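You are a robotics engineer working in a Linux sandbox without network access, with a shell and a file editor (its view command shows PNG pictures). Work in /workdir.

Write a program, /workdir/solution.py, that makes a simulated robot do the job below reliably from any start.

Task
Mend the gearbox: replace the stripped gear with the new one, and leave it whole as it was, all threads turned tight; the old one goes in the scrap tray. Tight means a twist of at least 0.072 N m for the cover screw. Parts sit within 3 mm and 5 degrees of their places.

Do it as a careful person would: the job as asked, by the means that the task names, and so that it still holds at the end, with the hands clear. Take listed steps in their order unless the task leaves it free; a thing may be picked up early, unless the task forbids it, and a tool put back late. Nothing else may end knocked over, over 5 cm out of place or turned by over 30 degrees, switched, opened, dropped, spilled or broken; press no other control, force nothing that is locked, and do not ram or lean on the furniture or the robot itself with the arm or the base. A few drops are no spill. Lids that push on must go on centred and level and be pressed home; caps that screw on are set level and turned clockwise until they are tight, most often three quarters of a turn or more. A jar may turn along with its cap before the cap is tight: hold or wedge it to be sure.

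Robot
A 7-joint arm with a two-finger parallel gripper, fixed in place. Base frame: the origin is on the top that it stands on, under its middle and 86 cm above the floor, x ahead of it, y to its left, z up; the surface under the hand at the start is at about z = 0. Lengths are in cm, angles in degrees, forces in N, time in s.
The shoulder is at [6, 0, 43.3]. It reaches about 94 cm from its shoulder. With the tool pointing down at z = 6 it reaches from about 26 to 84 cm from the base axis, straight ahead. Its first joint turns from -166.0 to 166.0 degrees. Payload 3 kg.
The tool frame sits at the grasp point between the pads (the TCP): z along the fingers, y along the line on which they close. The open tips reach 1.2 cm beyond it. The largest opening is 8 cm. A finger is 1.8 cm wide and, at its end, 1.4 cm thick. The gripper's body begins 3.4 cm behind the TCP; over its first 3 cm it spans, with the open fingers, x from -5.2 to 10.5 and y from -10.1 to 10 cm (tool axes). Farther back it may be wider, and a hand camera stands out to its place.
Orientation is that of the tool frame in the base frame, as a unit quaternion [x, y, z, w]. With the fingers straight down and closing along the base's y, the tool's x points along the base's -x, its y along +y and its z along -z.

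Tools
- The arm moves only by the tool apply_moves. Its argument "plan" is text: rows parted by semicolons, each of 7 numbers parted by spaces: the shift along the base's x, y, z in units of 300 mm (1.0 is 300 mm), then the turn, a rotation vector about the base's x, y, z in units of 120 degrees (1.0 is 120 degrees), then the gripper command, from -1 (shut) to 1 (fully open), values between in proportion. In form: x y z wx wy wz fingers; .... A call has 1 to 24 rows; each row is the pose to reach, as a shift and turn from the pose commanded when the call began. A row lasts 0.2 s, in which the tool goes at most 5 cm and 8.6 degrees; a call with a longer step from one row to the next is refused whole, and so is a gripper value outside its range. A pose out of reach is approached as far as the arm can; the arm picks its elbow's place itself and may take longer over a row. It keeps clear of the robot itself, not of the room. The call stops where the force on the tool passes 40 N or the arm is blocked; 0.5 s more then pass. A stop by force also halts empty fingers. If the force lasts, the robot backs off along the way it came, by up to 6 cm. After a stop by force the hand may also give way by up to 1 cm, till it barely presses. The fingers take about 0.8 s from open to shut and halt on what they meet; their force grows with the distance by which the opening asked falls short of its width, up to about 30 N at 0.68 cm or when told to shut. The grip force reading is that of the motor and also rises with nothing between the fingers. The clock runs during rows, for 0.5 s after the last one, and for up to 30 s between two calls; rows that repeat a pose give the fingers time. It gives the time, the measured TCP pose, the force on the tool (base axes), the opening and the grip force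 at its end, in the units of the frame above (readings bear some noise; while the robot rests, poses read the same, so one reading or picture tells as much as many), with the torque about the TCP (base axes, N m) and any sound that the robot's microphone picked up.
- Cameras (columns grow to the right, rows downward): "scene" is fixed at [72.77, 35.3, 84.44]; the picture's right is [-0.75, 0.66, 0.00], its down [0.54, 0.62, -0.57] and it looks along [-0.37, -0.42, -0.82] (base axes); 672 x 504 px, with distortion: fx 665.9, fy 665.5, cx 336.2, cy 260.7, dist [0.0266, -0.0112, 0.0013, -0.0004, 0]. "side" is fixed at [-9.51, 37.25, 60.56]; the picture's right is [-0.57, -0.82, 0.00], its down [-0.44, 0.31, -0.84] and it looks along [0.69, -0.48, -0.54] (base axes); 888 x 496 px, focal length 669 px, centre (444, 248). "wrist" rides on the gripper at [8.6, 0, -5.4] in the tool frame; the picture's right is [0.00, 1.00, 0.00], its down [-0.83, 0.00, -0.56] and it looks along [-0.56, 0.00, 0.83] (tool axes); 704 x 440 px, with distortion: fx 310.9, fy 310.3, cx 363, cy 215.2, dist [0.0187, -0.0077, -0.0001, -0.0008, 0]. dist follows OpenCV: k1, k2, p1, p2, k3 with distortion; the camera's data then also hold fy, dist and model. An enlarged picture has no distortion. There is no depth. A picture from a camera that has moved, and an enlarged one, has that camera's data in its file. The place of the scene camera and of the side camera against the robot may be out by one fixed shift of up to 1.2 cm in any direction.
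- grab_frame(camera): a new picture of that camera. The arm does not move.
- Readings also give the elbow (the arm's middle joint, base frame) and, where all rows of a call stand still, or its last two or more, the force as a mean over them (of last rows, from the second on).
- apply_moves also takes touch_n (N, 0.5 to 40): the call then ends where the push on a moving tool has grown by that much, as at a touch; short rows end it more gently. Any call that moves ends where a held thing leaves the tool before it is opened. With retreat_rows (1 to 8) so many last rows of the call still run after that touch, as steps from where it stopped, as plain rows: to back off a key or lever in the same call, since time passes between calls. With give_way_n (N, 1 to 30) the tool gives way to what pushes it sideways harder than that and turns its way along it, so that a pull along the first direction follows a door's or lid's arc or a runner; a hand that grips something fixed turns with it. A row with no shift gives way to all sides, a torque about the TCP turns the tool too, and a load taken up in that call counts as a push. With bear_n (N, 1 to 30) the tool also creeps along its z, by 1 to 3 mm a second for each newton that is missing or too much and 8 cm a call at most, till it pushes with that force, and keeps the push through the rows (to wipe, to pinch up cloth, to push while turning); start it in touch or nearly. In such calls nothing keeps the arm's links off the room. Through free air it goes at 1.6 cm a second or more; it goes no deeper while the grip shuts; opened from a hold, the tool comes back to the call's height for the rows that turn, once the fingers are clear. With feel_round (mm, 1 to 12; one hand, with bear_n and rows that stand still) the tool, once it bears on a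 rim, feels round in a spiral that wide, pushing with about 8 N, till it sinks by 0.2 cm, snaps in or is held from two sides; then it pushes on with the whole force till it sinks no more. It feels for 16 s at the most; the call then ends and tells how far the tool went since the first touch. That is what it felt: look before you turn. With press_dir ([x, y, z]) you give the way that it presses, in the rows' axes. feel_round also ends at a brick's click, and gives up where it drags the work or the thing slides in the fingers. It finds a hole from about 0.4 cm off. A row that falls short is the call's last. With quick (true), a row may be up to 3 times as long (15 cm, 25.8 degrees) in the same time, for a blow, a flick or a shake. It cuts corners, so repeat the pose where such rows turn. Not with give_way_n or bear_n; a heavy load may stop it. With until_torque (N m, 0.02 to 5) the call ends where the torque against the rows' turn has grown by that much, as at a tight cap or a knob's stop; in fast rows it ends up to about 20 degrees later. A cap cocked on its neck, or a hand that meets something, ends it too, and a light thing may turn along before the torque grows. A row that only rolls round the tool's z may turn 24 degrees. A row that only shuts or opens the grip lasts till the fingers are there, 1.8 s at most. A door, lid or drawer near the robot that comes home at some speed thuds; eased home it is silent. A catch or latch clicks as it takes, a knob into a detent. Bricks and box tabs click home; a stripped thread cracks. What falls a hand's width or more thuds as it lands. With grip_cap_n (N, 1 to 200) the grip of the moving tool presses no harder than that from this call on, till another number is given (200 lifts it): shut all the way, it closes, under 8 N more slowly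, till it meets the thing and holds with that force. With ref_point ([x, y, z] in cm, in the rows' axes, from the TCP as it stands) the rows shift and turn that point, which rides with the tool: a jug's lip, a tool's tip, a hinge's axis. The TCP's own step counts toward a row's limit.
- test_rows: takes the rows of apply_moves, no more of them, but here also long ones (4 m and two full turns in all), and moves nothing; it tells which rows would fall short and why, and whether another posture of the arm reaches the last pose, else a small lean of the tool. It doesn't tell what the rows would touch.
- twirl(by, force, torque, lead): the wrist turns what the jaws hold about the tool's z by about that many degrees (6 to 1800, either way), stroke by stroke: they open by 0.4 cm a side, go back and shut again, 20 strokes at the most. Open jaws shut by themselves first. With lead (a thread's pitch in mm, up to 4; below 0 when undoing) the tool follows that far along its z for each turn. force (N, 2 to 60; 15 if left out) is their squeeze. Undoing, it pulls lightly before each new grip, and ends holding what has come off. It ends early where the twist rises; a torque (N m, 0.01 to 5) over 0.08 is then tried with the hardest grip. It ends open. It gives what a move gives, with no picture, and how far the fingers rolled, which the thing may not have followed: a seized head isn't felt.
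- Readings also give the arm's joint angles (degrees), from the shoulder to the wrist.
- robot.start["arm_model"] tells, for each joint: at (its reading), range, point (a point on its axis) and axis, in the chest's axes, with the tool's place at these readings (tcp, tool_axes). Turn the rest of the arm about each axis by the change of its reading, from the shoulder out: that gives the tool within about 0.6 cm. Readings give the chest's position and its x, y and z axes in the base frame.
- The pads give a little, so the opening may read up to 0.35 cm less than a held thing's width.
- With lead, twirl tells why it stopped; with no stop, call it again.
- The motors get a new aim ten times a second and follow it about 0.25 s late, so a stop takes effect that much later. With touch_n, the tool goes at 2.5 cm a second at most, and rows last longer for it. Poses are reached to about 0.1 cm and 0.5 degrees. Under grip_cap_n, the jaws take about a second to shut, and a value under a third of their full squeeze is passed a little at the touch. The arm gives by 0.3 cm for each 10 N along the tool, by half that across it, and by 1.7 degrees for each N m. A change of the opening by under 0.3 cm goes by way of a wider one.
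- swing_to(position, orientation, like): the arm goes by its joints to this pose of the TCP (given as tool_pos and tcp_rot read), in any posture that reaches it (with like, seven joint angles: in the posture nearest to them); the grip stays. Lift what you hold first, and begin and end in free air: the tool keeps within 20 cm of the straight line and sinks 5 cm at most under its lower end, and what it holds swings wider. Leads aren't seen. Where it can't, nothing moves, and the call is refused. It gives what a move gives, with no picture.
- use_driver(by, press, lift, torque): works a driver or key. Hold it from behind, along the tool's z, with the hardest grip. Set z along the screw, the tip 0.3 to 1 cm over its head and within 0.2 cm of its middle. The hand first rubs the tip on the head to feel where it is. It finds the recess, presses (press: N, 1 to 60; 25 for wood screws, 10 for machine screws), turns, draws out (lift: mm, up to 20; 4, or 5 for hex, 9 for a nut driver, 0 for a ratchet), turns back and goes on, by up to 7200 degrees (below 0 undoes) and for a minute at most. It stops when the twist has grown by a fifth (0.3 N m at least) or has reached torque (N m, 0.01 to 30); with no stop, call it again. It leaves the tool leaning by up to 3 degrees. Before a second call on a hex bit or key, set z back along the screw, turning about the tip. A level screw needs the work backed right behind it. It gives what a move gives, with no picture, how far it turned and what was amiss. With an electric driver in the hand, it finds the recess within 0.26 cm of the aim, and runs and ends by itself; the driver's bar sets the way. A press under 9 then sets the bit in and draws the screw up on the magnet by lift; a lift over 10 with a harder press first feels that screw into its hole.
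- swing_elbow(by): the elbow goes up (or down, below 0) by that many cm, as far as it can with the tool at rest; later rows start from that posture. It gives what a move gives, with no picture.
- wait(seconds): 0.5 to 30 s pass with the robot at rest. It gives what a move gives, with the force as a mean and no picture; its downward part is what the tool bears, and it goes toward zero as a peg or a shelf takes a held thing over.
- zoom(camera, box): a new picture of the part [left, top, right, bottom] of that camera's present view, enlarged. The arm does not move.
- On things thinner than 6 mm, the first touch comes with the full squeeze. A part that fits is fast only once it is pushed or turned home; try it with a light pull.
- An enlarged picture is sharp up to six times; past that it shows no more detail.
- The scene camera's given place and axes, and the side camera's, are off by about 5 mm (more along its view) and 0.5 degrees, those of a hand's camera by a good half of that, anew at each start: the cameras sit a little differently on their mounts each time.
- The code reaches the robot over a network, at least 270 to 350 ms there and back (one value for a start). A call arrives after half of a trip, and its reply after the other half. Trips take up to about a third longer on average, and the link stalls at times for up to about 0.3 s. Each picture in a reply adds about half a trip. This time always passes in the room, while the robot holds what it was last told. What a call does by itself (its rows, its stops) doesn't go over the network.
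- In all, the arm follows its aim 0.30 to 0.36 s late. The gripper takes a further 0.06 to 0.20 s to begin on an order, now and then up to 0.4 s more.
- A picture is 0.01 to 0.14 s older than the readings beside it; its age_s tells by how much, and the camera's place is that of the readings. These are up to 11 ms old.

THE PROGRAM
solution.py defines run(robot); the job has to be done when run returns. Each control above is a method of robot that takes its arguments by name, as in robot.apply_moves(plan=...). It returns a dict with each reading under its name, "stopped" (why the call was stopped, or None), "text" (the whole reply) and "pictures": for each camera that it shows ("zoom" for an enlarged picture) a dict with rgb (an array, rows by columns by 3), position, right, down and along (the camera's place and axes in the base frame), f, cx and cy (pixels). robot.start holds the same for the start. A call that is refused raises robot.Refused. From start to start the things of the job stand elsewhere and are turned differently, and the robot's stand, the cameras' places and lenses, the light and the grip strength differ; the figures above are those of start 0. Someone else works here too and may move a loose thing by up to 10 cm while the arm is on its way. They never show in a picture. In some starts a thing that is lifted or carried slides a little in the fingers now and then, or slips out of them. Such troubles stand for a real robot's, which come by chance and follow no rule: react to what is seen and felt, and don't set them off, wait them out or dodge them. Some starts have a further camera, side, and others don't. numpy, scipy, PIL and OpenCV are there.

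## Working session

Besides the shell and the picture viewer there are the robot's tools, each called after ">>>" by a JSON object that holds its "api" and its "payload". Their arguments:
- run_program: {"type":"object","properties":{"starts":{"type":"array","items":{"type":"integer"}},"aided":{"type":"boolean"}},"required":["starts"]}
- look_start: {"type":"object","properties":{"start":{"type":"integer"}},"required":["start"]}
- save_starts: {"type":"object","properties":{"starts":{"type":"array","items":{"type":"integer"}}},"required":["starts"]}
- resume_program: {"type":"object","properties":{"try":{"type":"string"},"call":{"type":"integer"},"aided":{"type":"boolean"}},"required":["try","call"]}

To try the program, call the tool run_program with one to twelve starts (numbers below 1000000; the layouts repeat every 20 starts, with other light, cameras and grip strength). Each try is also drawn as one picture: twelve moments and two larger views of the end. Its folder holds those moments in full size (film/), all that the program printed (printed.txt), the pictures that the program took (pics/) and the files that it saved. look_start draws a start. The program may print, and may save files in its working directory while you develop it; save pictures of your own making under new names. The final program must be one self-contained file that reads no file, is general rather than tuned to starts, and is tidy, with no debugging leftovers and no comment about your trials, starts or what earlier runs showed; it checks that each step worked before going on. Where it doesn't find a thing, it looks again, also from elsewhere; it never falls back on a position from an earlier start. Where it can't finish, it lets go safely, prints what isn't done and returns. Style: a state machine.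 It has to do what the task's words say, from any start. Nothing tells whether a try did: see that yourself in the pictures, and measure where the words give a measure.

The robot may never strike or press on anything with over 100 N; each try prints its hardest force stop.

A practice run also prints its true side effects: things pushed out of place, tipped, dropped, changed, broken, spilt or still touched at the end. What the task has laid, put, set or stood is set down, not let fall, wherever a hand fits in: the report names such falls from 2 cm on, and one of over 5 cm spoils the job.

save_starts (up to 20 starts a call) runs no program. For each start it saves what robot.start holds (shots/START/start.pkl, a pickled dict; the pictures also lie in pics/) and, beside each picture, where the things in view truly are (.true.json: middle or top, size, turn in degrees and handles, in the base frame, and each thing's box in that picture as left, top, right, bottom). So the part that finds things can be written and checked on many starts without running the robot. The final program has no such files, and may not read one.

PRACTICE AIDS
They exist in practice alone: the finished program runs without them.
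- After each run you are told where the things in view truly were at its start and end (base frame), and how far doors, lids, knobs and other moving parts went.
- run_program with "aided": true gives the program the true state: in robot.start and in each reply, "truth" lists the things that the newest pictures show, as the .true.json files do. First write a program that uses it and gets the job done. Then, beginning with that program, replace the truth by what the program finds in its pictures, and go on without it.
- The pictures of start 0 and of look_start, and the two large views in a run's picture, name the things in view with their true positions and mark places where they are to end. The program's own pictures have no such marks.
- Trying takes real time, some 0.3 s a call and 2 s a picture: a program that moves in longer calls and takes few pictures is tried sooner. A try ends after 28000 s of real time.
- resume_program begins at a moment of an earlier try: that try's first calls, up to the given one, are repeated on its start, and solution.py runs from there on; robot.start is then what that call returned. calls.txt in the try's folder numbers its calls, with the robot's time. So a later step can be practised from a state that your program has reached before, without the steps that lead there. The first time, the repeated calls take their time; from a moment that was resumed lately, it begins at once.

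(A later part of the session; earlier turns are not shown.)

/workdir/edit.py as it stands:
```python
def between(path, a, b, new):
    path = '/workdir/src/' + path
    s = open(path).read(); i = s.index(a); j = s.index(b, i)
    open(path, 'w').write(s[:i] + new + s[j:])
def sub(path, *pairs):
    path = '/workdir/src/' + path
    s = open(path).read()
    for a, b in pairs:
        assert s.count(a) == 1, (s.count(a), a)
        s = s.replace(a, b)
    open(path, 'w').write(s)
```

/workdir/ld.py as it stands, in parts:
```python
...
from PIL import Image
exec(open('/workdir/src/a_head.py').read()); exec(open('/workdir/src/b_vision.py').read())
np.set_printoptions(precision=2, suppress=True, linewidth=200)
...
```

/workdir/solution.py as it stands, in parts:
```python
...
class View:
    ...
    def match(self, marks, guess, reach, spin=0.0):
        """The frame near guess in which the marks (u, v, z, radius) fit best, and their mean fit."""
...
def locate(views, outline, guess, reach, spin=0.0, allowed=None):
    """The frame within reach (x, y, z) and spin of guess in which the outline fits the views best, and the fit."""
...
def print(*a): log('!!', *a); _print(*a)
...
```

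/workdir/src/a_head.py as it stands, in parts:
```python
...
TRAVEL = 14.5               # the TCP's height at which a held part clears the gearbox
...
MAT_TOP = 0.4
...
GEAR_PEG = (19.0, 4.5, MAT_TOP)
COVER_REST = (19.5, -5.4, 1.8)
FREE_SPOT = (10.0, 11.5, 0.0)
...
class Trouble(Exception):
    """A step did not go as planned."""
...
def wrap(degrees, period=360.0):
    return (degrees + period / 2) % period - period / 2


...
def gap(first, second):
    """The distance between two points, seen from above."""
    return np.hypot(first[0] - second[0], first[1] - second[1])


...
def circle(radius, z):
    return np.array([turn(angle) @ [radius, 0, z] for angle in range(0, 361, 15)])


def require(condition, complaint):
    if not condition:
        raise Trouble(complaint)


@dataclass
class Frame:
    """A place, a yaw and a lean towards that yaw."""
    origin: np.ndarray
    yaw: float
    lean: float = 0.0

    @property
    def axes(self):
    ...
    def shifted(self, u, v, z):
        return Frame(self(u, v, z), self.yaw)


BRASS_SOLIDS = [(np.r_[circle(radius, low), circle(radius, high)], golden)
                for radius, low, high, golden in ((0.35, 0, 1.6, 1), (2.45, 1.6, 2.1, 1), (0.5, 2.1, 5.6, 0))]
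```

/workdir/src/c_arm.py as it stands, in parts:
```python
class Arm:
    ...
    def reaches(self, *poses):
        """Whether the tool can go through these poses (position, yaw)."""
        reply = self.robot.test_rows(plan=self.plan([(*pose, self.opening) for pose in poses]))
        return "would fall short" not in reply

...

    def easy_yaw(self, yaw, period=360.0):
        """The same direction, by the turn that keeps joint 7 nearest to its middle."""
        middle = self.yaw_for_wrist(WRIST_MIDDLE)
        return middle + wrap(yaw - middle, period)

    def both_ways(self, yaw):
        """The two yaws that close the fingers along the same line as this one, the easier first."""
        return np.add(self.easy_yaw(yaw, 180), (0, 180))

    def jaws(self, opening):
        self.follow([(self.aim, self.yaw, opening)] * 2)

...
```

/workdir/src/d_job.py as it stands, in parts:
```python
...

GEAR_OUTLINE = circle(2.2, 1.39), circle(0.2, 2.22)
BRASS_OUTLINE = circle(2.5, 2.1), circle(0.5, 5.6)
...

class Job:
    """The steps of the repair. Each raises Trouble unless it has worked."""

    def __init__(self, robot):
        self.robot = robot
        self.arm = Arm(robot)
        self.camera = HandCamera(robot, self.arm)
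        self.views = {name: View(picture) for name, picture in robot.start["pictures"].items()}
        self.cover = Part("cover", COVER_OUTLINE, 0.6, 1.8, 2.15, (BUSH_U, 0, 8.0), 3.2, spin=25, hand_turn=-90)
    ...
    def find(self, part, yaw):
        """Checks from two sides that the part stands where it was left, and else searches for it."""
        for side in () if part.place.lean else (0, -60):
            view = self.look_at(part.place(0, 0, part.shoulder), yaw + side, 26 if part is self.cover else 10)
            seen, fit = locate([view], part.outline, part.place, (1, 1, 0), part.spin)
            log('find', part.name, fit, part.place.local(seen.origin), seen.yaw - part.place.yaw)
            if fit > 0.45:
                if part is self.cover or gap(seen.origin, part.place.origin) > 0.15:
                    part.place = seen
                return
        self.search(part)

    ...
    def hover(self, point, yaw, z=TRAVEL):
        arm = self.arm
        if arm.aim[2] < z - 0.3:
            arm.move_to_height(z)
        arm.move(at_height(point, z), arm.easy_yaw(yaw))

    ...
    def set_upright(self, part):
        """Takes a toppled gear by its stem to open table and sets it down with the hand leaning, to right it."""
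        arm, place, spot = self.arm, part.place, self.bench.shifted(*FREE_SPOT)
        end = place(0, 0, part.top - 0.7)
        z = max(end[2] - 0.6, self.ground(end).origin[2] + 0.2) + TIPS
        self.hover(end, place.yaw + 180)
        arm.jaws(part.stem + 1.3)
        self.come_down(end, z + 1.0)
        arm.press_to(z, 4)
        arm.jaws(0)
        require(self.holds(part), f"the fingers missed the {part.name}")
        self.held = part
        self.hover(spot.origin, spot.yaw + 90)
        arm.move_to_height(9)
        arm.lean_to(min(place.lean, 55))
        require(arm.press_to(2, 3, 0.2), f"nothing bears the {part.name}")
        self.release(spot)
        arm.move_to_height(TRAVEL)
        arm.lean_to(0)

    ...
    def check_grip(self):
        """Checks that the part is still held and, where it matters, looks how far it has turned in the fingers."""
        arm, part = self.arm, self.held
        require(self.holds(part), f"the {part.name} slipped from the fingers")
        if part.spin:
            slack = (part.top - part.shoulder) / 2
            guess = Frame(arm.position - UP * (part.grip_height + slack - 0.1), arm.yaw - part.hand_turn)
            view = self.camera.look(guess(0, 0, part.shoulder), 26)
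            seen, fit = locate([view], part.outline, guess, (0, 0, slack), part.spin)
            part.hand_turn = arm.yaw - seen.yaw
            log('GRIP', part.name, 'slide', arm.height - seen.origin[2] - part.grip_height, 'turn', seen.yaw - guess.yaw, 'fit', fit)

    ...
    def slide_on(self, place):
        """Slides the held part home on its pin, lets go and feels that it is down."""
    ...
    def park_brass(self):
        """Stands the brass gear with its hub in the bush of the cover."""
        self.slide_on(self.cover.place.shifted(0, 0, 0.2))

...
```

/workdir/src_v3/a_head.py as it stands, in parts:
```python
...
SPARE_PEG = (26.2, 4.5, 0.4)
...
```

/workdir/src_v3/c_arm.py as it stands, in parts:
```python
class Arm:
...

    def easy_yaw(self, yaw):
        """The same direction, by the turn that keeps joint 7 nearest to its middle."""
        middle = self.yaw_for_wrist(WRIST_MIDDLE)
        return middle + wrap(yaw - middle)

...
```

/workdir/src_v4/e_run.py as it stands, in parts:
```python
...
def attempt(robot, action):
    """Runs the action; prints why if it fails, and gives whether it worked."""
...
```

```bash
cd /workdir && cat src/e_run.py src/z_dev.py mk.sh lg.sh lg2.sh edit.py
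```

```text
def states(job):
    """Each state's action, the state that follows it, and the one that follows trouble in it."""
    return {
        "find the gearbox": (job.survey, "undo the far screw", "look around"),
        "look around": (job.look_around, "find the gearbox", "look around"),
        "undo the far screw": (partial(job.undo_screw, FAR_SCREW_U), "undo the near screw", "undo the far screw"),
        "undo the near screw": (partial(job.undo_screw, NEAR_SCREW_U), "lift the cover", "undo the near screw"),
        "lift the cover": (job.lift_cover, "lay the cover aside", "lift the cover"),
        "lay the cover aside": (partial(job.lay_aside, COVER_REST), "lift the brass gear", "lift the cover"),
        "lift the brass gear": (partial(job.pick, job.brass), "park the brass gear", "lift the brass gear"),
        "park the brass gear": (job.park_brass, "lift the stripped gear", "lift the brass gear"),
        "lift the stripped gear": (partial(job.pick, job.old), "scrap the stripped gear", "lift the stripped gear"),
        "scrap the stripped gear": (job.scrap, "fetch the new gear", "lift the stripped gear"),
        "fetch the new gear": (partial(job.pick, job.new), "fit the new gear", "fetch the new gear"),
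        "fit the new gear": (job.fit_gear, "fetch the brass gear", "fetch the new gear"),
        "fetch the brass gear": (partial(job.pick, job.brass), "fit the brass gear", "fetch the brass gear"),
        "fit the brass gear": (job.fit_gear, "fetch the cover", "fetch the brass gear"),
        "fetch the cover": (partial(job.pick, job.cover), "fit the cover", "fetch the cover"),
        "fit the cover": (job.fit_cover, "tighten the far screw", "fetch the cover"),
        "tighten the far screw": (partial(job.tighten_screw, FAR_SCREW_U), "tighten the near screw",
                                  "tighten the far screw"),
        "tighten the near screw": (partial(job.tighten_screw, NEAR_SCREW_U), "done", "tighten the near screw"),
    }


def attempt(robot, action):
    """Runs the action; prints why if it fails, and gives whether it worked."""
    try:
        action()
    except (Trouble, robot.Refused) as trouble:
        print(f"Trouble: {trouble}.")
        return False
    return True


def run(robot):
    job = Job(robot)
    table = states(job)
    troubles = dict.fromkeys(table, 0)
    state = "find the gearbox"
    while state != "done" and troubles[state] < 4:
        action, after_success, after_trouble = table[state]
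        if attempt(robot, action):
            state = after_success
        else:
            troubles[state] += 1
            attempt(robot, job.recover)
            state = after_trouble
    attempt(robot, job.withdraw)
    if state == "done":
        print("The gearbox is mended.")
    else:
        steps = list(table)
        print("Not done:", ", ".join(steps[steps.index(state):]) + ".")


# ---------------- development harness ----------------
import pickle, os, time
np.set_printoptions(precision=2, suppress=True, linewidth=200)
_log = open('log.txt', 'w', buffering=1)
def log(*a): _log.write(' '.join(f'{x:.2f}' if isinstance(x, (float, np.floating)) else str(x) for x in a) + '\n')
BENCH = [None]
_print = print
def print(*a): log('!!', *a); _print(*a)
_SKIP = ('clock','tool_pos','tcp_rot','force','ft_torque','gripper_width','finger_force','text','truth','pictures','joint angles','elbow','chest position','chest axes','arm_model',"joints allow a turn about the tool's z of",'stops so far','mean force')
class Spy:
    def __init__(s, robot): s.r = robot; s.start = robot.start; s.Refused = robot.Refused; s.n = RESUME[1] if RESUME else 0; s.job = None; s.truth = None; s.seen = set()
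    def __getattr__(s, name):
        def call(**kw):
            l = getattr(s.r, name)(**kw); s.n += 1
            opt = {k: v for k, v in kw.items() if k not in ('plan', 'like', 'position', 'orientation', 'box')}
            if 'tool_pos' in l and name not in ('zoom', 'grab_frame'):
                p = np.array(l['tool_pos']); b = s.job and s.job.bench
                yaw = heading(-Rotation.from_quat(l['tcp_rot']).as_matrix()[:, 0]) - (b.yaw if b else 0)
                log(f'  {s.n} {l["clock"]}', name[:5], opt or '', b.local(p) if b else p, f'y{wrap(yaw):.0f} j7 {l["joint angles"][6]:.0f} el{s.job.arm.elbow_lean(l["joint angles"]):.0f}', 'F', l['force'], 'T', l['ft_torque'][2], 'w', l['gripper_width'], l['finger_force'], (l['stopped'] or '').split('; the comm')[0][-110:], {k: v for k, v in l.items() if not k.startswith('stopped') and k not in _SKIP} or '')
            elif name != 'test_rows': log(f'  {s.n}', name, opt)
            if l.get('truth'):
                s.truth = l['truth']; b = s.job and s.job.bench
                if b:
                    out = []
                    for t in l['truth']:
                        if 'centre' in t and any(n in t['name'] for n in ('gear', 'cover', 'scrap')):
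                            c = b.local(np.array(t['centre'])); text = f'{t["name"][:9]} {c.round(1)} y{wrap(t["yaw"]-b.yaw-180):.0f} t{t["tilt"]}'
                            if (t['name'], text) not in s.seen: out.append(text)
                    s.seen = {(t['name'], f'{t["name"][:9]} {b.local(np.array(t["centre"])).round(1)} y{wrap(t["yaw"]-b.yaw-180):.0f} t{t["tilt"]}') for t in l['truth'] if 'centre' in t}
                    if out: log('     truth', '; '.join(out))
            return l
        return call
def probe(job, u, tag):
    if 'truth' in job.robot.start:
        job.robot.r.zoom(camera='wrist', box=[300, 280, 440, 368]) if False else None
        job.camera.look(job.bench(u, 0, 9), 4)
        log('PROBE', tag, [round(wrap(180 + job.bench.yaw - t['yaw'])) for t in job.robot.truth if t['name'] == 'cover screw' and gap(t['centre'], job.bench(u, 0)) < 2])
_states, _run = states, run
_KEEP = lambda job: {k: v for k, v in job.__dict__.items() if k not in ('robot', 'arm', 'camera', 'vantages')}
def states(job):
    job.robot.job = job; table = _states(job)
    def wrapped(name, action):
        def go():
            BENCH[0] = job.bench
            log('==', name, 'call', job.robot.n)
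            plain = lambda f: f and (f.origin, f.yaw, f.lean)
            pickle.dump(dict(state=name, bench=plain(job.bench), tray=plain(job.tray), error=job.camera.error, held=job.held and job.held.name, undone=job.undone,
                             parts={p.name: (plain(p.place), p.loose, p.hand_turn) for p in (job.cover, job.brass, job.old, job.new)}, opening=job.arm.opening), open(f'state_{job.robot.n}.pkl', 'wb'))
            action()
            if name == 'find the gearbox': log('bench', job.bench, job.camera.error)
        return go
    table = {k: (wrapped(k, a), b, c) for k, (a, b, c) in table.items()}
    if RESUME:
        n = max(k for k in (int(f[6:-4]) for f in os.listdir(f'/workdir/runs/{RESUME[0]}') if f.startswith('state_')) if k <= RESUME[1])
        d = pickle.load(open(f'/workdir/runs/{RESUME[0]}/state_{n}.pkl', 'rb')); F = lambda t: t and Frame(*t)
        job.arm.reading = job.robot.now; job.arm.take_measured_aim(); job.arm.opening = d['opening']
        job.bench, job.tray, job.camera.error, job.undone = F(d['bench']), F(d['tray']), d['error'], d['undone']
        for p in (job.cover, job.brass, job.old, job.new):
            p.place, p.loose = F(d['parts'][p.name][0]), d['parts'][p.name][1]
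            p.hand_turn = (*d['parts'][p.name], p.hand_turn)[2]
            if d['held'] == p.name: job.held = p
        table['find the gearbox'] = (lambda: None, d['state'], d['state'])
        if 'experiment' in globals(): table['find the gearbox'] = (lambda: (BENCH.__setitem__(0, job.bench), experiment(job)), THEN, 'done')
    if STOP: table = {k: (a, 'done' if k == STOP else b, c) for k, (a, b, c) in table.items()}
    return table
def run(robot):
    spy = Spy(robot)
    if RESUME:
        spy.now = robot.start; spy.start = pickle.load(open(f'/workdir/runs/{RESUME[0]}/start.pkl', 'rb'))
        if 'truth' not in robot.start: spy.start.pop('truth', None)
    pickle.dump(spy.start, open('start.pkl', 'wb'))
    _run(spy)
THEN = 'done'
#!/bin/bash
# mk.sh [RESUME tuple] [STOP state] [experiment file] -> dev solution.py
cd /workdir; cat src/[a-e]_*.py > solution.py; echo -e "\nRESUME=${1:-None}\nSTOP=${2:-None}" >> solution.py; cat src/z_dev.py $3 >> solution.py; python3 -m py_compile solution.py
#!/bin/bash
# lg.sh run 'from' 'to' [maxlines]: compact log
sed -n "/$2/,/$3/p" /workdir/runs/$1/log.txt | sed -E 's/stopped in row//; s/the force on the tool changed by as much as was asked/TOUCH/; s/ apply / /; s/ j7 -?[0-9]+ el-?[0-9]+//; s/ T -?[0-9.]+//; s/\{.touch_n.: ([0-9]+)\}/t\1/; s/ +/ /g; s/it sank and bears again, or is held from two sides/SANK/; s/the tool went since the first touch//' | cut -c1-${W:-190} | head -${4:-60}
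#!/bin/bash
# lg2.sh run 'from' [n]: very compact log (no zooms, no look moves)
W=260 ./lg.sh $1 "$2" 'XXXX' 900 | grep -vE "^ ?[0-9]+ zoom" | sed -E 's/;? ?scrap tra[^;]*//; s/black gea[^;]*;//; s/ (new gear|stripped) \[[^;]*;?//g; s/ [0-9]+\.[0-9] / /' | grep -vE "^ truth *$" | grep -vE "^ ?[0-9]+ \[[^]]* 14\.[0-9]+ ?\] y-?[0-9]+ F[^]]*\] w [0-9.]+ 0\.[0-9]+ $" | head -${3:-60}
def between(path, a, b, new):
    path = '/workdir/src/' + path
    s = open(path).read(); i = s.index(a); j = s.index(b, i)
    open(path, 'w').write(s[:i] + new + s[j:])
def sub(path, *pairs):
    path = '/workdir/src/' + path
    s = open(path).read()
    for a, b in pairs:
        assert s.count(a) == 1, (s.count(a), a)
        s = s.replace(a, b)
    open(path, 'w').write(s)
```

```bash
cd /workdir && ls runs | tail -5 && grep -n "==\|!!" runs/033_start0/log.txt | head -60
```

```text
030_start7
030_start8
031_start0
032_start0
033_start0
1:== lift the brass gear call 208
69:!! Trouble: a move was stopped (stopped in row 1: the held thing left the tool; the commanded pose is now the measured one).
71:== lift the brass gear call 263
208:== park the brass gear call 362
279:!! Trouble: the brass gear does not go onto its pin.
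282:== lift the brass gear call 402
283:== park the brass gear call 402
353:!! Trouble: the brass gear does not go onto its pin.
356:!! Trouble: a move was stopped (stopped in row 5: the held thing left the tool; the commanded pose is now the measured one).
357:== lift the brass gear call 444
358:== park the brass gear call 444
361:!! Trouble: the brass gear slipped from the fingers.
363:== lift the brass gear call 447
398:== park the brass gear call 473
468:!! Trouble: the brass gear does not go onto its pin.
471:== lift the brass gear call 514
490:!! Not done: park the brass gear, lift the stripped gear, scrap the stripped gear, fetch the new gear, fit the new gear, fetch the brass gear, fit the brass gear, fetch the cover, fit the cover, tighten the far screw, tighten the near screw.
```

```bash
cd /workdir && ./lg2.sh 033_start0 '== park the brass' 70 | tail -60
```

```text
 truth brass out [19.4 -5.4 6.4] y-102 t0
 368 {'bear_n': 4, 'feel_round': 3} [19.57 -5.09 7.02] y14 F [-1.0, -0.8, 2.5] w 0.98 30.50 {'': [0.05, 0.31, 0.0]}
 truth brass out [19.5 -5.1 6.4] y-103 t0; gearbox c [23.5 -5.4 2.7] y-1 t0; cover scr [30.9 -5.5 2. ] y53 t0; cover scr [16.3 -5.3 2. ] y40 t0
 369 [19.47 -5.01 6.92] y15 F [-0.2, -0.2, 1.5] w 1.19 0.10 
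 370 t3 [19.47 -5.03 6.92] y15 F [0.0, -1.0, 0.1] w 1.19 0.00 3: TOUCH 
 371 [19.49 -5.01 7.03] y15 F [-0.3, -0.8, 0.7] w 1.19 0.10 
 372 [19.5 -5.01 7.04] y15 F [-0.5, -0.9, 0.3] w 0.96 29.80 
 truth brass out [19.5 -5. 6.4] y-103 t0
 373 [19.32 -5.32 7.3 ] y17 F [-0.2, 0.2, -1.0] w 0.96 29.80 
 truth brass out [19.3 -5.3 6.7] y-102 t0
 374 t3 [19.57 -5.35 7.04] y17 F [-0.5, -1.0, 0.8] w 0.96 30.40 6: TOUCH 
 truth brass out [19.6 -5.3 6.4] y-102 t0
 375 {'bear_n': 4, 'feel_round': 3} [19.42 -5.11 7.03] y16 F [-1.6, -0.8, 4.8] w 0.96 30.00 {'': [-0.02, 0.3, 0.0]}
 truth brass out [19.4 -5.1 6.4] y-102 t0; gearbox c [23.7 -5.3 2.7] y-1 t0; cover scr [31.1 -5.4 2. ] y53 t0; cover scr [16.5 -5.2 2. ] y39 t0
 376 [19.51 -5. 6.95] y17 F [-0.4, 0.1, 0.8] w 1.23 0.30 
 truth brass out [19.2 -5. 6.4] y-100 t1; cover scr [16.5 -5.1 2. ] y39 t0
 377 t3 [19.56 -4.97 6.94] y17 F [0.3, -0.1, 0.0] w 1.23 0.10 3: TOUCH 
 truth brass out [19.3 -5. 6.4] y-100 t0
 378 [19.45 -4.95 7.11] y17 F [-0.7, 0.9, 0.7] w 1.23 0.10 
 truth brass out [18.9 -5. 6.3] y-100 t8
 379 [19.46 -4.95 7.13] y17 F [-0.5, 0.2, -0.4] w 0.94 29.90 
 truth brass out [18.9 -5.1 6.3] y-100 t9
 380 [19.59 -5.35 7.41] y15 F [0.4, 1.8, -1.2] w 0.94 29.90 
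 truth brass out [19. -5.5 6.6] y-101 t9
 381 t3 [19.62 -5.31 7.14] y15 F [-0.6, 0.0, 0.1] w 0.94 30.00 6: TOUCH 
 truth brass out [19. -5.5 6.4] y-101 t9
 382 {'bear_n': 4, 'feel_round': 3} [19.81 -5.52 6.02] y15 F [0.0, 0.6, 0.7] w 0.94 30.50 3: SANK {'': [0.11, -0.27, -1.11]}
 truth brass out [19.2 -5.7 5.2] y-101 t9; gearbox c [24.2 -5.1 2.7] y-1 t0; cover scr [31.6 -5.2 2. ] y53 t0; cover scr [17. -4.9 2. ] y39 t0
 383 [19.81 -5.56 6.12] y15 F [-1.1, 0.1, -0.7] w 1.22 0.10 
 truth brass out [19.6 -5.6 5.2] y-101 t0
 384 t3 [19.87 -5.43 5.73] y15 F [-0.1, -0.2, 1.0] w 1.23 0.50 5: TOUCH 
 truth brass out [19.7 -5.6 5.2] y-102 t0
 385 [19.8 -5.51 5.83] y15 F [0.5, 0.2, 0.8] w 1.22 0.10 
 386 [19.8 -5.51 5.83] y15 F [-0.3, -1.0, 0.9] w 0.97 30.00 
 truth brass out [19.6 -5.5 5.2] y-102 t0
 387 [19.59 -5.31 6.09] y17 F [-0.6, -0.8, -1.8] w 0.97 29.70 
 truth brass out [19.4 -5.3 5.5] y-99 t0
 388 t3 [19.49 -5.36 5.83] y17 F [-0.1, -0.3, 0.9] w 0.97 29.50 8: TOUCH 
 truth brass out [19.3 -5.4 5.2] y-99 t0
 389 {'bear_n': 4, 'feel_round': 3} [19.48 -5.08 5.85] y16 F [-1.1, -0.9, 3.4] w 0.97 30.80 {'': [-0.03, 0.29, 0.0]}
 truth brass out [19.3 -5.1 5.2] y-100 t0; gearbox c [24.3 -5.1 2.7] y-1 t0; cover scr [31.7 -5.3 2. ] y53 t0; cover scr [17. -5. 2.] y40 t0
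 390 [19.63 -5.05 5.73] y17 F [-0.6, -0.2, 1.0] w 1.14 0.00 
 truth brass out [19.3 -5.1 5.2] y-99 t0
 391 t3 [19.63 -5.05 5.74] y17 F [0.7, 0.1, 0.6] w 1.14 0.40 3: TOUCH 
 392 [19.55 -5.08 5.87] y17 F [-0.2, -0.4, 0.6] w 1.14 0.10 
 393 [19.55 -5.07 5.86] y17 F [0.7, -0.1, -0.1] w 0.97 30.10 
 truth brass out [19.4 -5.1 5.2] y-99 t0
 394 [19.5 -5.33 6.03] y14 F [0.1, 0.4, -1.4] w 0.97 30.20 
 truth brass out [19.3 -5.3 5.4] y-103 t0
 395 t3 [19.56 -5.37 5.83] y14 F [1.1, -0.2, 0.2] w 0.97 29.70 6: TOUCH 
 truth brass out [19.4 -5.4 5.2] y-103 t0
 396 {'bear_n': 4, 'feel_round': 3} [19.81 -5.3 5.86] y13 F [-1.6, 1.4, 4.0] w 0.97 29.90 {'': [0.27, 0.06, 0.0]}
 truth brass out [19.7 -5.3 5.2] y-103 t0; gearbox c [24.4 -5.2 2.7] y-1 t0; cover scr [31.8 -5.3 2. ] y53 t0
 397 [19.89 -5.42 5.71] y14 F [0.2, 1.1, 2.4] w 1.16 0.30 
 truth brass out [19.7 -5.4 5.2] y-104 t0
 398 t3 [19.88 -5.42 5.71] y14 F [-0.3, -0.2, 0.3] w 1.15 0.20 3: TOUCH 
 399 [19.72 -5.43 5.81] y14 F [0.1, 0.2, 0.5] w 1.15 0.20 
 truth brass out [19.7 -5.4 5.2] y-103 t0
 400 [19.72 -5.44 5.8 ] y14 F [-0.4, -0.5, 0.5] w 0.97 29.30 
 401 [19.48 -5.52 6.06] y15 F [0.4, 0.6, -0.9] w 0.97 29.90 
```

```bash
cd /workdir && grep -n -A14 "def park_brass" src_v3/d_job.py; grep -n "SPARE_PEG" src_v3/*.py; cat xa.py; cat slips.py; python3 slips.py 23 33
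```

```text
338:    def park_brass(self):
339-        """Stands the brass gear on the spare peg or, where that is out of reach, in the cover's bush."""
340-        place = self.bench.shifted(*SPARE_PEG)
341-        beyond = place(2, 0)
342-        if not self.arm.reaches((at_height(beyond, TRAVEL), place.yaw), (at_height(beyond, 3), place.yaw)):
343-            place = self.cover.place.shifted(0, 0, 0.2)
344-        self.slide_on(place)
345-
346-    def scrap(self):
347-        arm, part = self.arm, self.old
348-        self.find_tray()
349-        spots = [self.tray(u, v, TRAY_FLOOR) for u in (0, -2.2, 2.2) for v in (0, -0.7, 0.7)]
350-        yaws = [arm.yaw_for_wrist(angle) for angle in range(-180, 91, 10)]
351-        spot, yaw = self.free_pose(part, spots, yaws, TRAY_FLOOR + part.grip_height - 0.8, enough=10)
352-        above = arm.aim
src_v3/a_head.py:35:SPARE_PEG = (26.2, 4.5, 0.4)
src_v3/d_job.py:340:        place = self.bench.shifted(*SPARE_PEG)

THEN = 'fetch the brass gear'
def experiment(job):
    arm, b = job.arm, job.bench
    arm.move(b(*FREE_SPOT[:2], 7))
    job.set_down(b.shifted(*FREE_SPOT))
    job.brass.place = b.shifted(*SPARE_PEG)
    arm.move_to_height(10)
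    arm.move(b(13, 14.5, 10)); arm.jaws(0)
    arm.move(b(13, 14.5, 6.0))
    arm.move(b(13.3, 12.0, 6.0), step=0.3)
    arm.move_to_height(TRAVEL); arm.jaws(2.3)
    job.camera.look(b(13, 12, 2), 20)
import re,sys,glob,numpy as np
# list changes of (TCP z - part z) while a part is held
for d in sorted(glob.glob('runs/*_start*')):
    if not (int(sys.argv[1]) <= int(d[5:8]) <= int(sys.argv[2])): continue
    try: L=open(d+'/log.txt').read().split('\n')
    except FileNotFoundError: continue
    cur=None; prev={}; state=''
    for l in L:
        if l.startswith('=='): state=l[3:].split(' call')[0]
        m=re.match(r'\s+(\d+) ([\d.]+) \w+ .*?\[\s*(-?[\d.]+)\s+(-?[\d.]+)\s+(-?[\d.]+)\s*\] y(-?\d+).* w ([\d.]+) ([\d.]+)',l)
        if m:
            last=cur; cur=[float(x) for x in m.groups()]
            if cur[7]<5: prev={}
        if l.strip().startswith('truth') and cur and cur[7]>5:
            for m in re.finditer(r'(new gear|brass out|stripped|gearbox c)\s+\[\s*(-?[\d.]+)\s+(-?[\d.]+)\s+(-?[\d.]+)\s*\] y(-?\d+) t(\d+)',l):
                n=m.group(1); p=[float(x) for x in m.groups()[1:]]
                key={'new gear':'new','brass out':'brass','stripped':'strip','gearbox c':'cover'}[n]
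                if key not in state: continue
                rel=(cur[4]-p[2], (cur[5]-p[3]+180)%360-180)
                if n in prev and (abs(rel[0]-prev[n][0])>.35 or abs((rel[1]-prev[n][1]+180)%360-180)>4):
                    print(d[5:],state,f'call {cur[0]:.0f} t{cur[1]:.0f} from',last[2:5],'to',cur[2:5],f'slide {rel[0]-prev[n][0]:.1f} twist {rel[1]-prev[n][1]:.0f} tilt {p[4]:.0f} w {cur[6]}')
                prev[n]=rel
025_start22 fit the brass gear call 256 t533 from [13.01, 12.02, 5.73] to [13.0, 12.04, 14.53] slide 11.1 twist -1 tilt 0 w 0.0
025_start22 fit the brass gear call 269 t560 from [12.98, 11.99, 5.7] to [13.02, 11.98, 14.45] slide 11.0 twist -1 tilt 0 w 0.0
025_start23 fit the new gear call 246 t512 from [-0.18, -0.05, 14.35] to [0.03, -0.02, 11.81] slide -0.0 twist -6 tilt 0 w 0.91
025_start23 fit the brass gear call 264 t554 from [13.02, 11.99, 5.65] to [12.94, 12.03, 14.43] slide 11.0 twist -1 tilt 0 w 0.01
027_start0 fit the brass gear call 286 t597 from [26.22, 4.52, 6.07] to [26.39, 4.55, 14.43] slide 12.1 twist 101 tilt 120 w 0.0
027_start1 fit the new gear call 253 t533 from [0.05, 0.01, 9.39] to [0.06, 0.0, 8.35] slide 0.1 twist 7 tilt 0 w 0.9
028_start22 scrap the stripped gear call 218 t453 from [0.01, -0.06, 14.52] to [-19.29, -9.27, 14.56] slide 0.0 twist 5 tilt 0 w 0.92
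028_start22 fit the new gear call 246 t503 from [19.04, 4.51, 7.13] to [13.01, 12.08, 7.22] slide -0.0 twist 7 tilt 0 w 0.85
030_start0 park the brass gear call 207 t429 from [-3.07, -0.08, 14.36] to [19.38, -5.52, 14.58] slide 11.2 twist 1 tilt 25 w 0.0
033_start0 lift the brass gear call 261 t576 from [10.63, -4.56, 14.46] to [10.06, 11.48, 14.56] slide 11.6 twist -260 tilt 57 w 0.0
033_start0 lift the brass gear call 262 t577 from [10.06, 11.48, 14.56] to [10.07, 11.52, 14.58] slide 0.6 twist -24 tilt 94 w 0.0
033_start0 lift the brass gear call 287 t644 from [10.21, 11.63, 9.1] to [10.14, 11.62, 9.06] slide 0.2 twist -36 tilt 88 w 0.89
033_start0 lift the brass gear call 288 t645 from [10.14, 11.62, 9.06] to [10.16, 11.62, 8.99] slide 0.2 twist -28 tilt 82 w 0.89
033_start0 lift the brass gear call 289 t646 from [10.16, 11.62, 8.99] to [10.1, 11.64, 8.95] slide 0.2 twist -15 tilt 76 w 0.89
033_start0 lift the brass gear call 290 t648 from [10.1, 11.64, 8.95] to [10.03, 11.64, 8.94] slide 0.2 twist -9 tilt 70 w 0.89
033_start0 lift the brass gear call 291 t649 from [10.03, 11.64, 8.94] to [10.05, 11.56, 8.92] slide 0.1 twist -5 tilt 64 w 0.89
033_start0 park the brass gear call 444 t1095 from [19.45, -5.35, 6.13] to [19.59, -5.48, 13.47] slide 7.6 twist -2 tilt 0 w 0.0
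```

```bash
cd /workdir && for d in runs/02[3-9]* runs/030*; do echo -n "$d: "; grep -o "scrap tra \[[^]]*\] y-\?[0-9]*" $d/log.txt 2>/dev/null | awk '{$1=$1};1' | uniq | cut -c11- | tr '\n' '|' | cut -c1-150; echo -n " troubles: "; grep -c '!! Trouble' $d/log.txt; done; ls runs/030_start0
```

```text
runs/023_start0:  troubles: 4
runs/023_start14:  troubles: 5
runs/023_start7:  troubles: 0
runs/023_start8:  troubles: 1
runs/024_start0: [-25.5 -5.7 1.3] y8|
 troubles: 0
runs/025_start21: [-24.1 -3.7 1.3] y-8|
 troubles: 0
runs/025_start22: [-20.1 -8.7 1.3] y-9|
 troubles: 2
runs/025_start23: [-19.9 -2.9 1.3] y0|
 troubles: 1
runs/025_start24: [-21. -3.5 1.3] y-12|
 troubles: 0
runs/025_start25: [-12.5 -8.9 1.3] y-20|
 troubles: 0
runs/025_start26: [-21.4 -6. 1.3] y-0|
 troubles: 0
runs/025_start29: [-19.5 -4.5 1.3] y18|
 troubles: 0
runs/025_start30: [-25.6 -4.8 1.3] y31|
 troubles: 4
runs/025_start31: [-18.8 -2.5 1.3] y19|
 troubles: 0
runs/025_start32: [-16.6 -5.6 1.3] y178|
 troubles: 0
runs/025_start33: [-21.1 -5.2 1.3] y-39|
 troubles: 4
runs/025_start35: [-21.4 -6.4 1.3] y-10|
 troubles: 4
runs/026_start0: [-25.5 -5.7 1.3] y8|
 troubles: 1
runs/026_start14: [-17.7 0. 1.3] y-93|
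 troubles: 0
runs/026_start22: [-20.2 -8.7 1.3] y-9|
 troubles: 0
runs/026_start23: [-19.9 -2.9 1.3] y0|
 troubles: 0
runs/026_start30: [-25.6 -4.8 1.3] y31|
 troubles: 5
runs/026_start33: [-21.1 -5.2 1.3] y-39|
 troubles: 0
runs/026_start35: [-21.4 -6.4 1.3] y-10|
 troubles: 4
runs/027_start0: [-25.5 -5.7 1.3] y8|
 troubles: 5
runs/027_start1: [-24.1 -3.8 1.3] y-8|
 troubles: 0
runs/027_start14: [-17.7 0. 1.3] y-93|
 troubles: 0
runs/027_start30: [-25.6 -4.8 1.3] y31|
 troubles: 6
runs/027_start35: [-21.4 -6.4 1.3] y-10|
 troubles: 1
runs/027_start5: [-12.5 -8.9 1.3] y-20|
 troubles: 0
runs/028_start0: [-25.5 -5.7 1.3] y8|
 troubles: 0
runs/028_start14: [-17.7 0. 1.3] y-93|
 troubles: 0
runs/028_start22: [-20.1 -8.7 1.3] y-9|
 troubles: 0
runs/028_start23: [-19.9 -2.9 1.3] y0|
 troubles: 0
runs/028_start30: [-25.6 -4.8 1.3] y31|
 troubles: 0
runs/028_start33: [-21.1 -5.2 1.3] y-39|
 troubles: 0
runs/028_start8: [-14.9 -8.1 1.3] y-77|
 troubles: 0
runs/028_start9: [-19.5 -4.6 1.3] y18|
 troubles: 0
runs/029_start0: [-25.5 -5.7 1.3] y8|
 troubles: 1
runs/030_start0: [-25.5 -5.7 1.3] y8|
 troubles: 5
runs/030_start14: [-17.7 0. 1.3] y-93|
 troubles: 0
runs/030_start22: [-20.1 -8.7 1.3] y-9|
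 troubles: 0
runs/030_start23: [-19.9 -2.9 1.3] y0|
 troubles: 0
runs/030_start33: [-21.1 -5.2 1.3] y-39|
 troubles: 0
runs/030_start41: [-24.1 -3.7 1.3] y-8|
 troubles: 0
runs/030_start44: [-21. -3.5 1.3] y-12|
 troubles: 0
runs/030_start46: [-21.4 -6. 1.3] y0|
 troubles: 0
runs/030_start51: [-18.8 -2.4 1.3] y19|
 troubles: 0
runs/030_start52: [-16.6 -5.7 1.3] y178|
 troubles: 0
runs/030_start7: [-23.8 -3.1 1.3] y0|
 troubles: 0
runs/030_start8: [-14.9 -8.1 1.3] y-77|
 troubles: 0
calls.txt
film
film.png
log.txt
pics
printed.txt
solution.py
start.pkl
state_0.pkl
state_178.pkl
state_187.pkl
state_196.pkl
state_205.pkl
state_208.pkl
state_474.pkl
state_696.pkl
state_9.pkl
state_903.pkl
state_93.pkl
```

```bash
cd /workdir && cp -r src src_v5 && python3 - <<'E'
from edit import *
sub('a_head.py', ('COVER_REST = ', 'SPARE_PEG = (26.2, 4.5, MAT_TOP)\nCOVER_REST = '))
s=open('src/a_head.py').read()
i=s.index('\n\nBRASS_SOLIDS')
open('src/a_head.py','w').write(s[:i]+'\n\n')
sub('a_head.py', ('''def require(condition, complaint):
    if not condition:
        raise Trouble(complaint)
''','''def require(condition, complaint):
    if not condition:
        raise Trouble(complaint)


# The parts' shapes, from the middle of their foot. A solid is its corners and whether it is golden.
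GEAR_OUTLINE = circle(2.2, 1.39), circle(0.2, 2.22)
BRASS_OUTLINE = circle(2.5, 2.1), circle(0.5, 5.6)
COVER_OUTLINE = (circle(1.13, 1.8), circle(0.55, 1.8),
                 *(np.linspace((-4.7, v, z), (10.9, v, z), 16) for v in (-2.3, 2.3) for z in (0, 0.6)))
BRASS_SOLIDS = [(np.r_[circle(radius, low), circle(radius, high)], golden)
                for radius, low, high, golden in ((0.35, 0, 1.6, 1), (2.45, 1.6, 2.1, 1), (0.5, 2.1, 5.6, 0))]
'''))
between('d_job.py','GEAR_OUTLINE = circle','class Job','')
between('c_arm.py','    def both_ways','    def jaws','')
sub('c_arm.py',('def easy_yaw(self, yaw, period=360.0):','def easy_yaw(self, yaw):'),('wrap(yaw - middle, period)','wrap(yaw - middle)'))
between('d_job.py','    def park_brass','    def scrap','''    def park_brass(self):
        """Stands the brass gear on the spare peg or, where that is out of reach, in the bush of the cover."""
        place = self.bench.shifted(*SPARE_PEG)
        if not self.arm.reaches(*((place(2, 0, z), self.arm.easy_yaw(place.yaw)) for z in (TRAVEL, 3))):
            self.find(self.cover, place.yaw)
            place = self.cover.place.shifted(0, 0, 0.2)
        self.slide_on(place)

''')
sub('d_job.py',('locate([view], part.outline, part.place, (1, 1, 0), part.spin)','locate([view], part.outline, part.place, (2, 2, 0), part.spin)'),
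 ('26 if part is self.cover else 10)','26 if part is self.cover else 12)'),
 ('''        self.hover(spot.origin, spot.yaw + 90)
''','''        self.hover(spot.origin, spot.yaw + 90, 9 if gap(end, spot.origin) < 6 else TRAVEL)
'''))
sub('e_run.py',('''            attempt(robot, job.recover)
''','''            if not attempt(robot, job.recover):
                attempt(robot, job.recover)
'''),('troubles[state] < 4','troubles[state] < 5'))
E
grep -n "both_ways\|product\|cycle\|partial" src/[a-e]*.py | head; tail -c 300 src/a_head.py
cat > clean.py <<'E'
# builds the clean solution.py from src (drops development lines)
import re,glob
text=''.join(open(f).read().rstrip('\n')+'\n\n\n' for f in sorted(glob.glob('/workdir/src/[a-e]_*.py'))).rstrip('\n')+'\n'
text=''.join(l for l in text.splitlines(True) if not re.match(r'\s*(log|probe)\(',l))
text=text.replace("seen, fit = locate([view], part.outline, guess, (0, 0, slack), part.spin)","seen, _ = locate([view], part.outline, guess, (0, 0, slack), part.spin)")
open('/workdir/solution.py','w').write(text)
print(len(text.splitlines()),'lines; long:',[i+1 for i,l in enumerate(text.splitlines()) if len(l)>120])
E
python3 clean.py; python3 -m pyflakes solution.py 2>&1 | head; python3 -m py_compile solution.py
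```

```text
src/a_head.py:7:from functools import partial
src/a_head.py:8:from itertools import cycle, product
src/d_job.py:39:        self.vantages = cycle(((0, 0, 0), (-12, 15, 60), (-12, -15, -60), (12, 0, 0)))
src/d_job.py:166:        for point, yaw in sorted(product(points, map(arm.easy_yaw, yaws)), key=merit, reverse=True):
src/e_run.py:6:        "undo the far screw": (partial(job.undo_screw, FAR_SCREW_U), "undo the near screw", "undo the far screw"),
src/e_run.py:7:        "undo the near screw": (partial(job.undo_screw, NEAR_SCREW_U), "lift the cover", "undo the near screw"),
src/e_run.py:9:        "lay the cover aside": (partial(job.lay_aside, COVER_REST), "lift the brass gear", "lift the cover"),
src/e_run.py:10:        "lift the brass gear": (partial(job.pick, job.brass), "park the brass gear", "lift the brass gear"),
src/e_run.py:12:        "lift the stripped gear": (partial(job.pick, job.old), "scrap the stripped gear", "lift the stripped gear"),
src/e_run.py:14:        "fetch the new gear": (partial(job.pick, job.new), "fit the new gear", "fetch the new gear"),
 [self.lean, self.yaw], degrees=True).as_matrix()

    def __call__(self, u, v, z=0.0):
        return self.origin + self.axes @ [u, v, z]

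    def local(self, points):
        return (points - self.origin) @ self.axes

    def shifted(self, u, v, z):
        return Frame(self(u, v, z), self.yaw)


1044 lines; long: []
python3.13: No module named pyflakes
```

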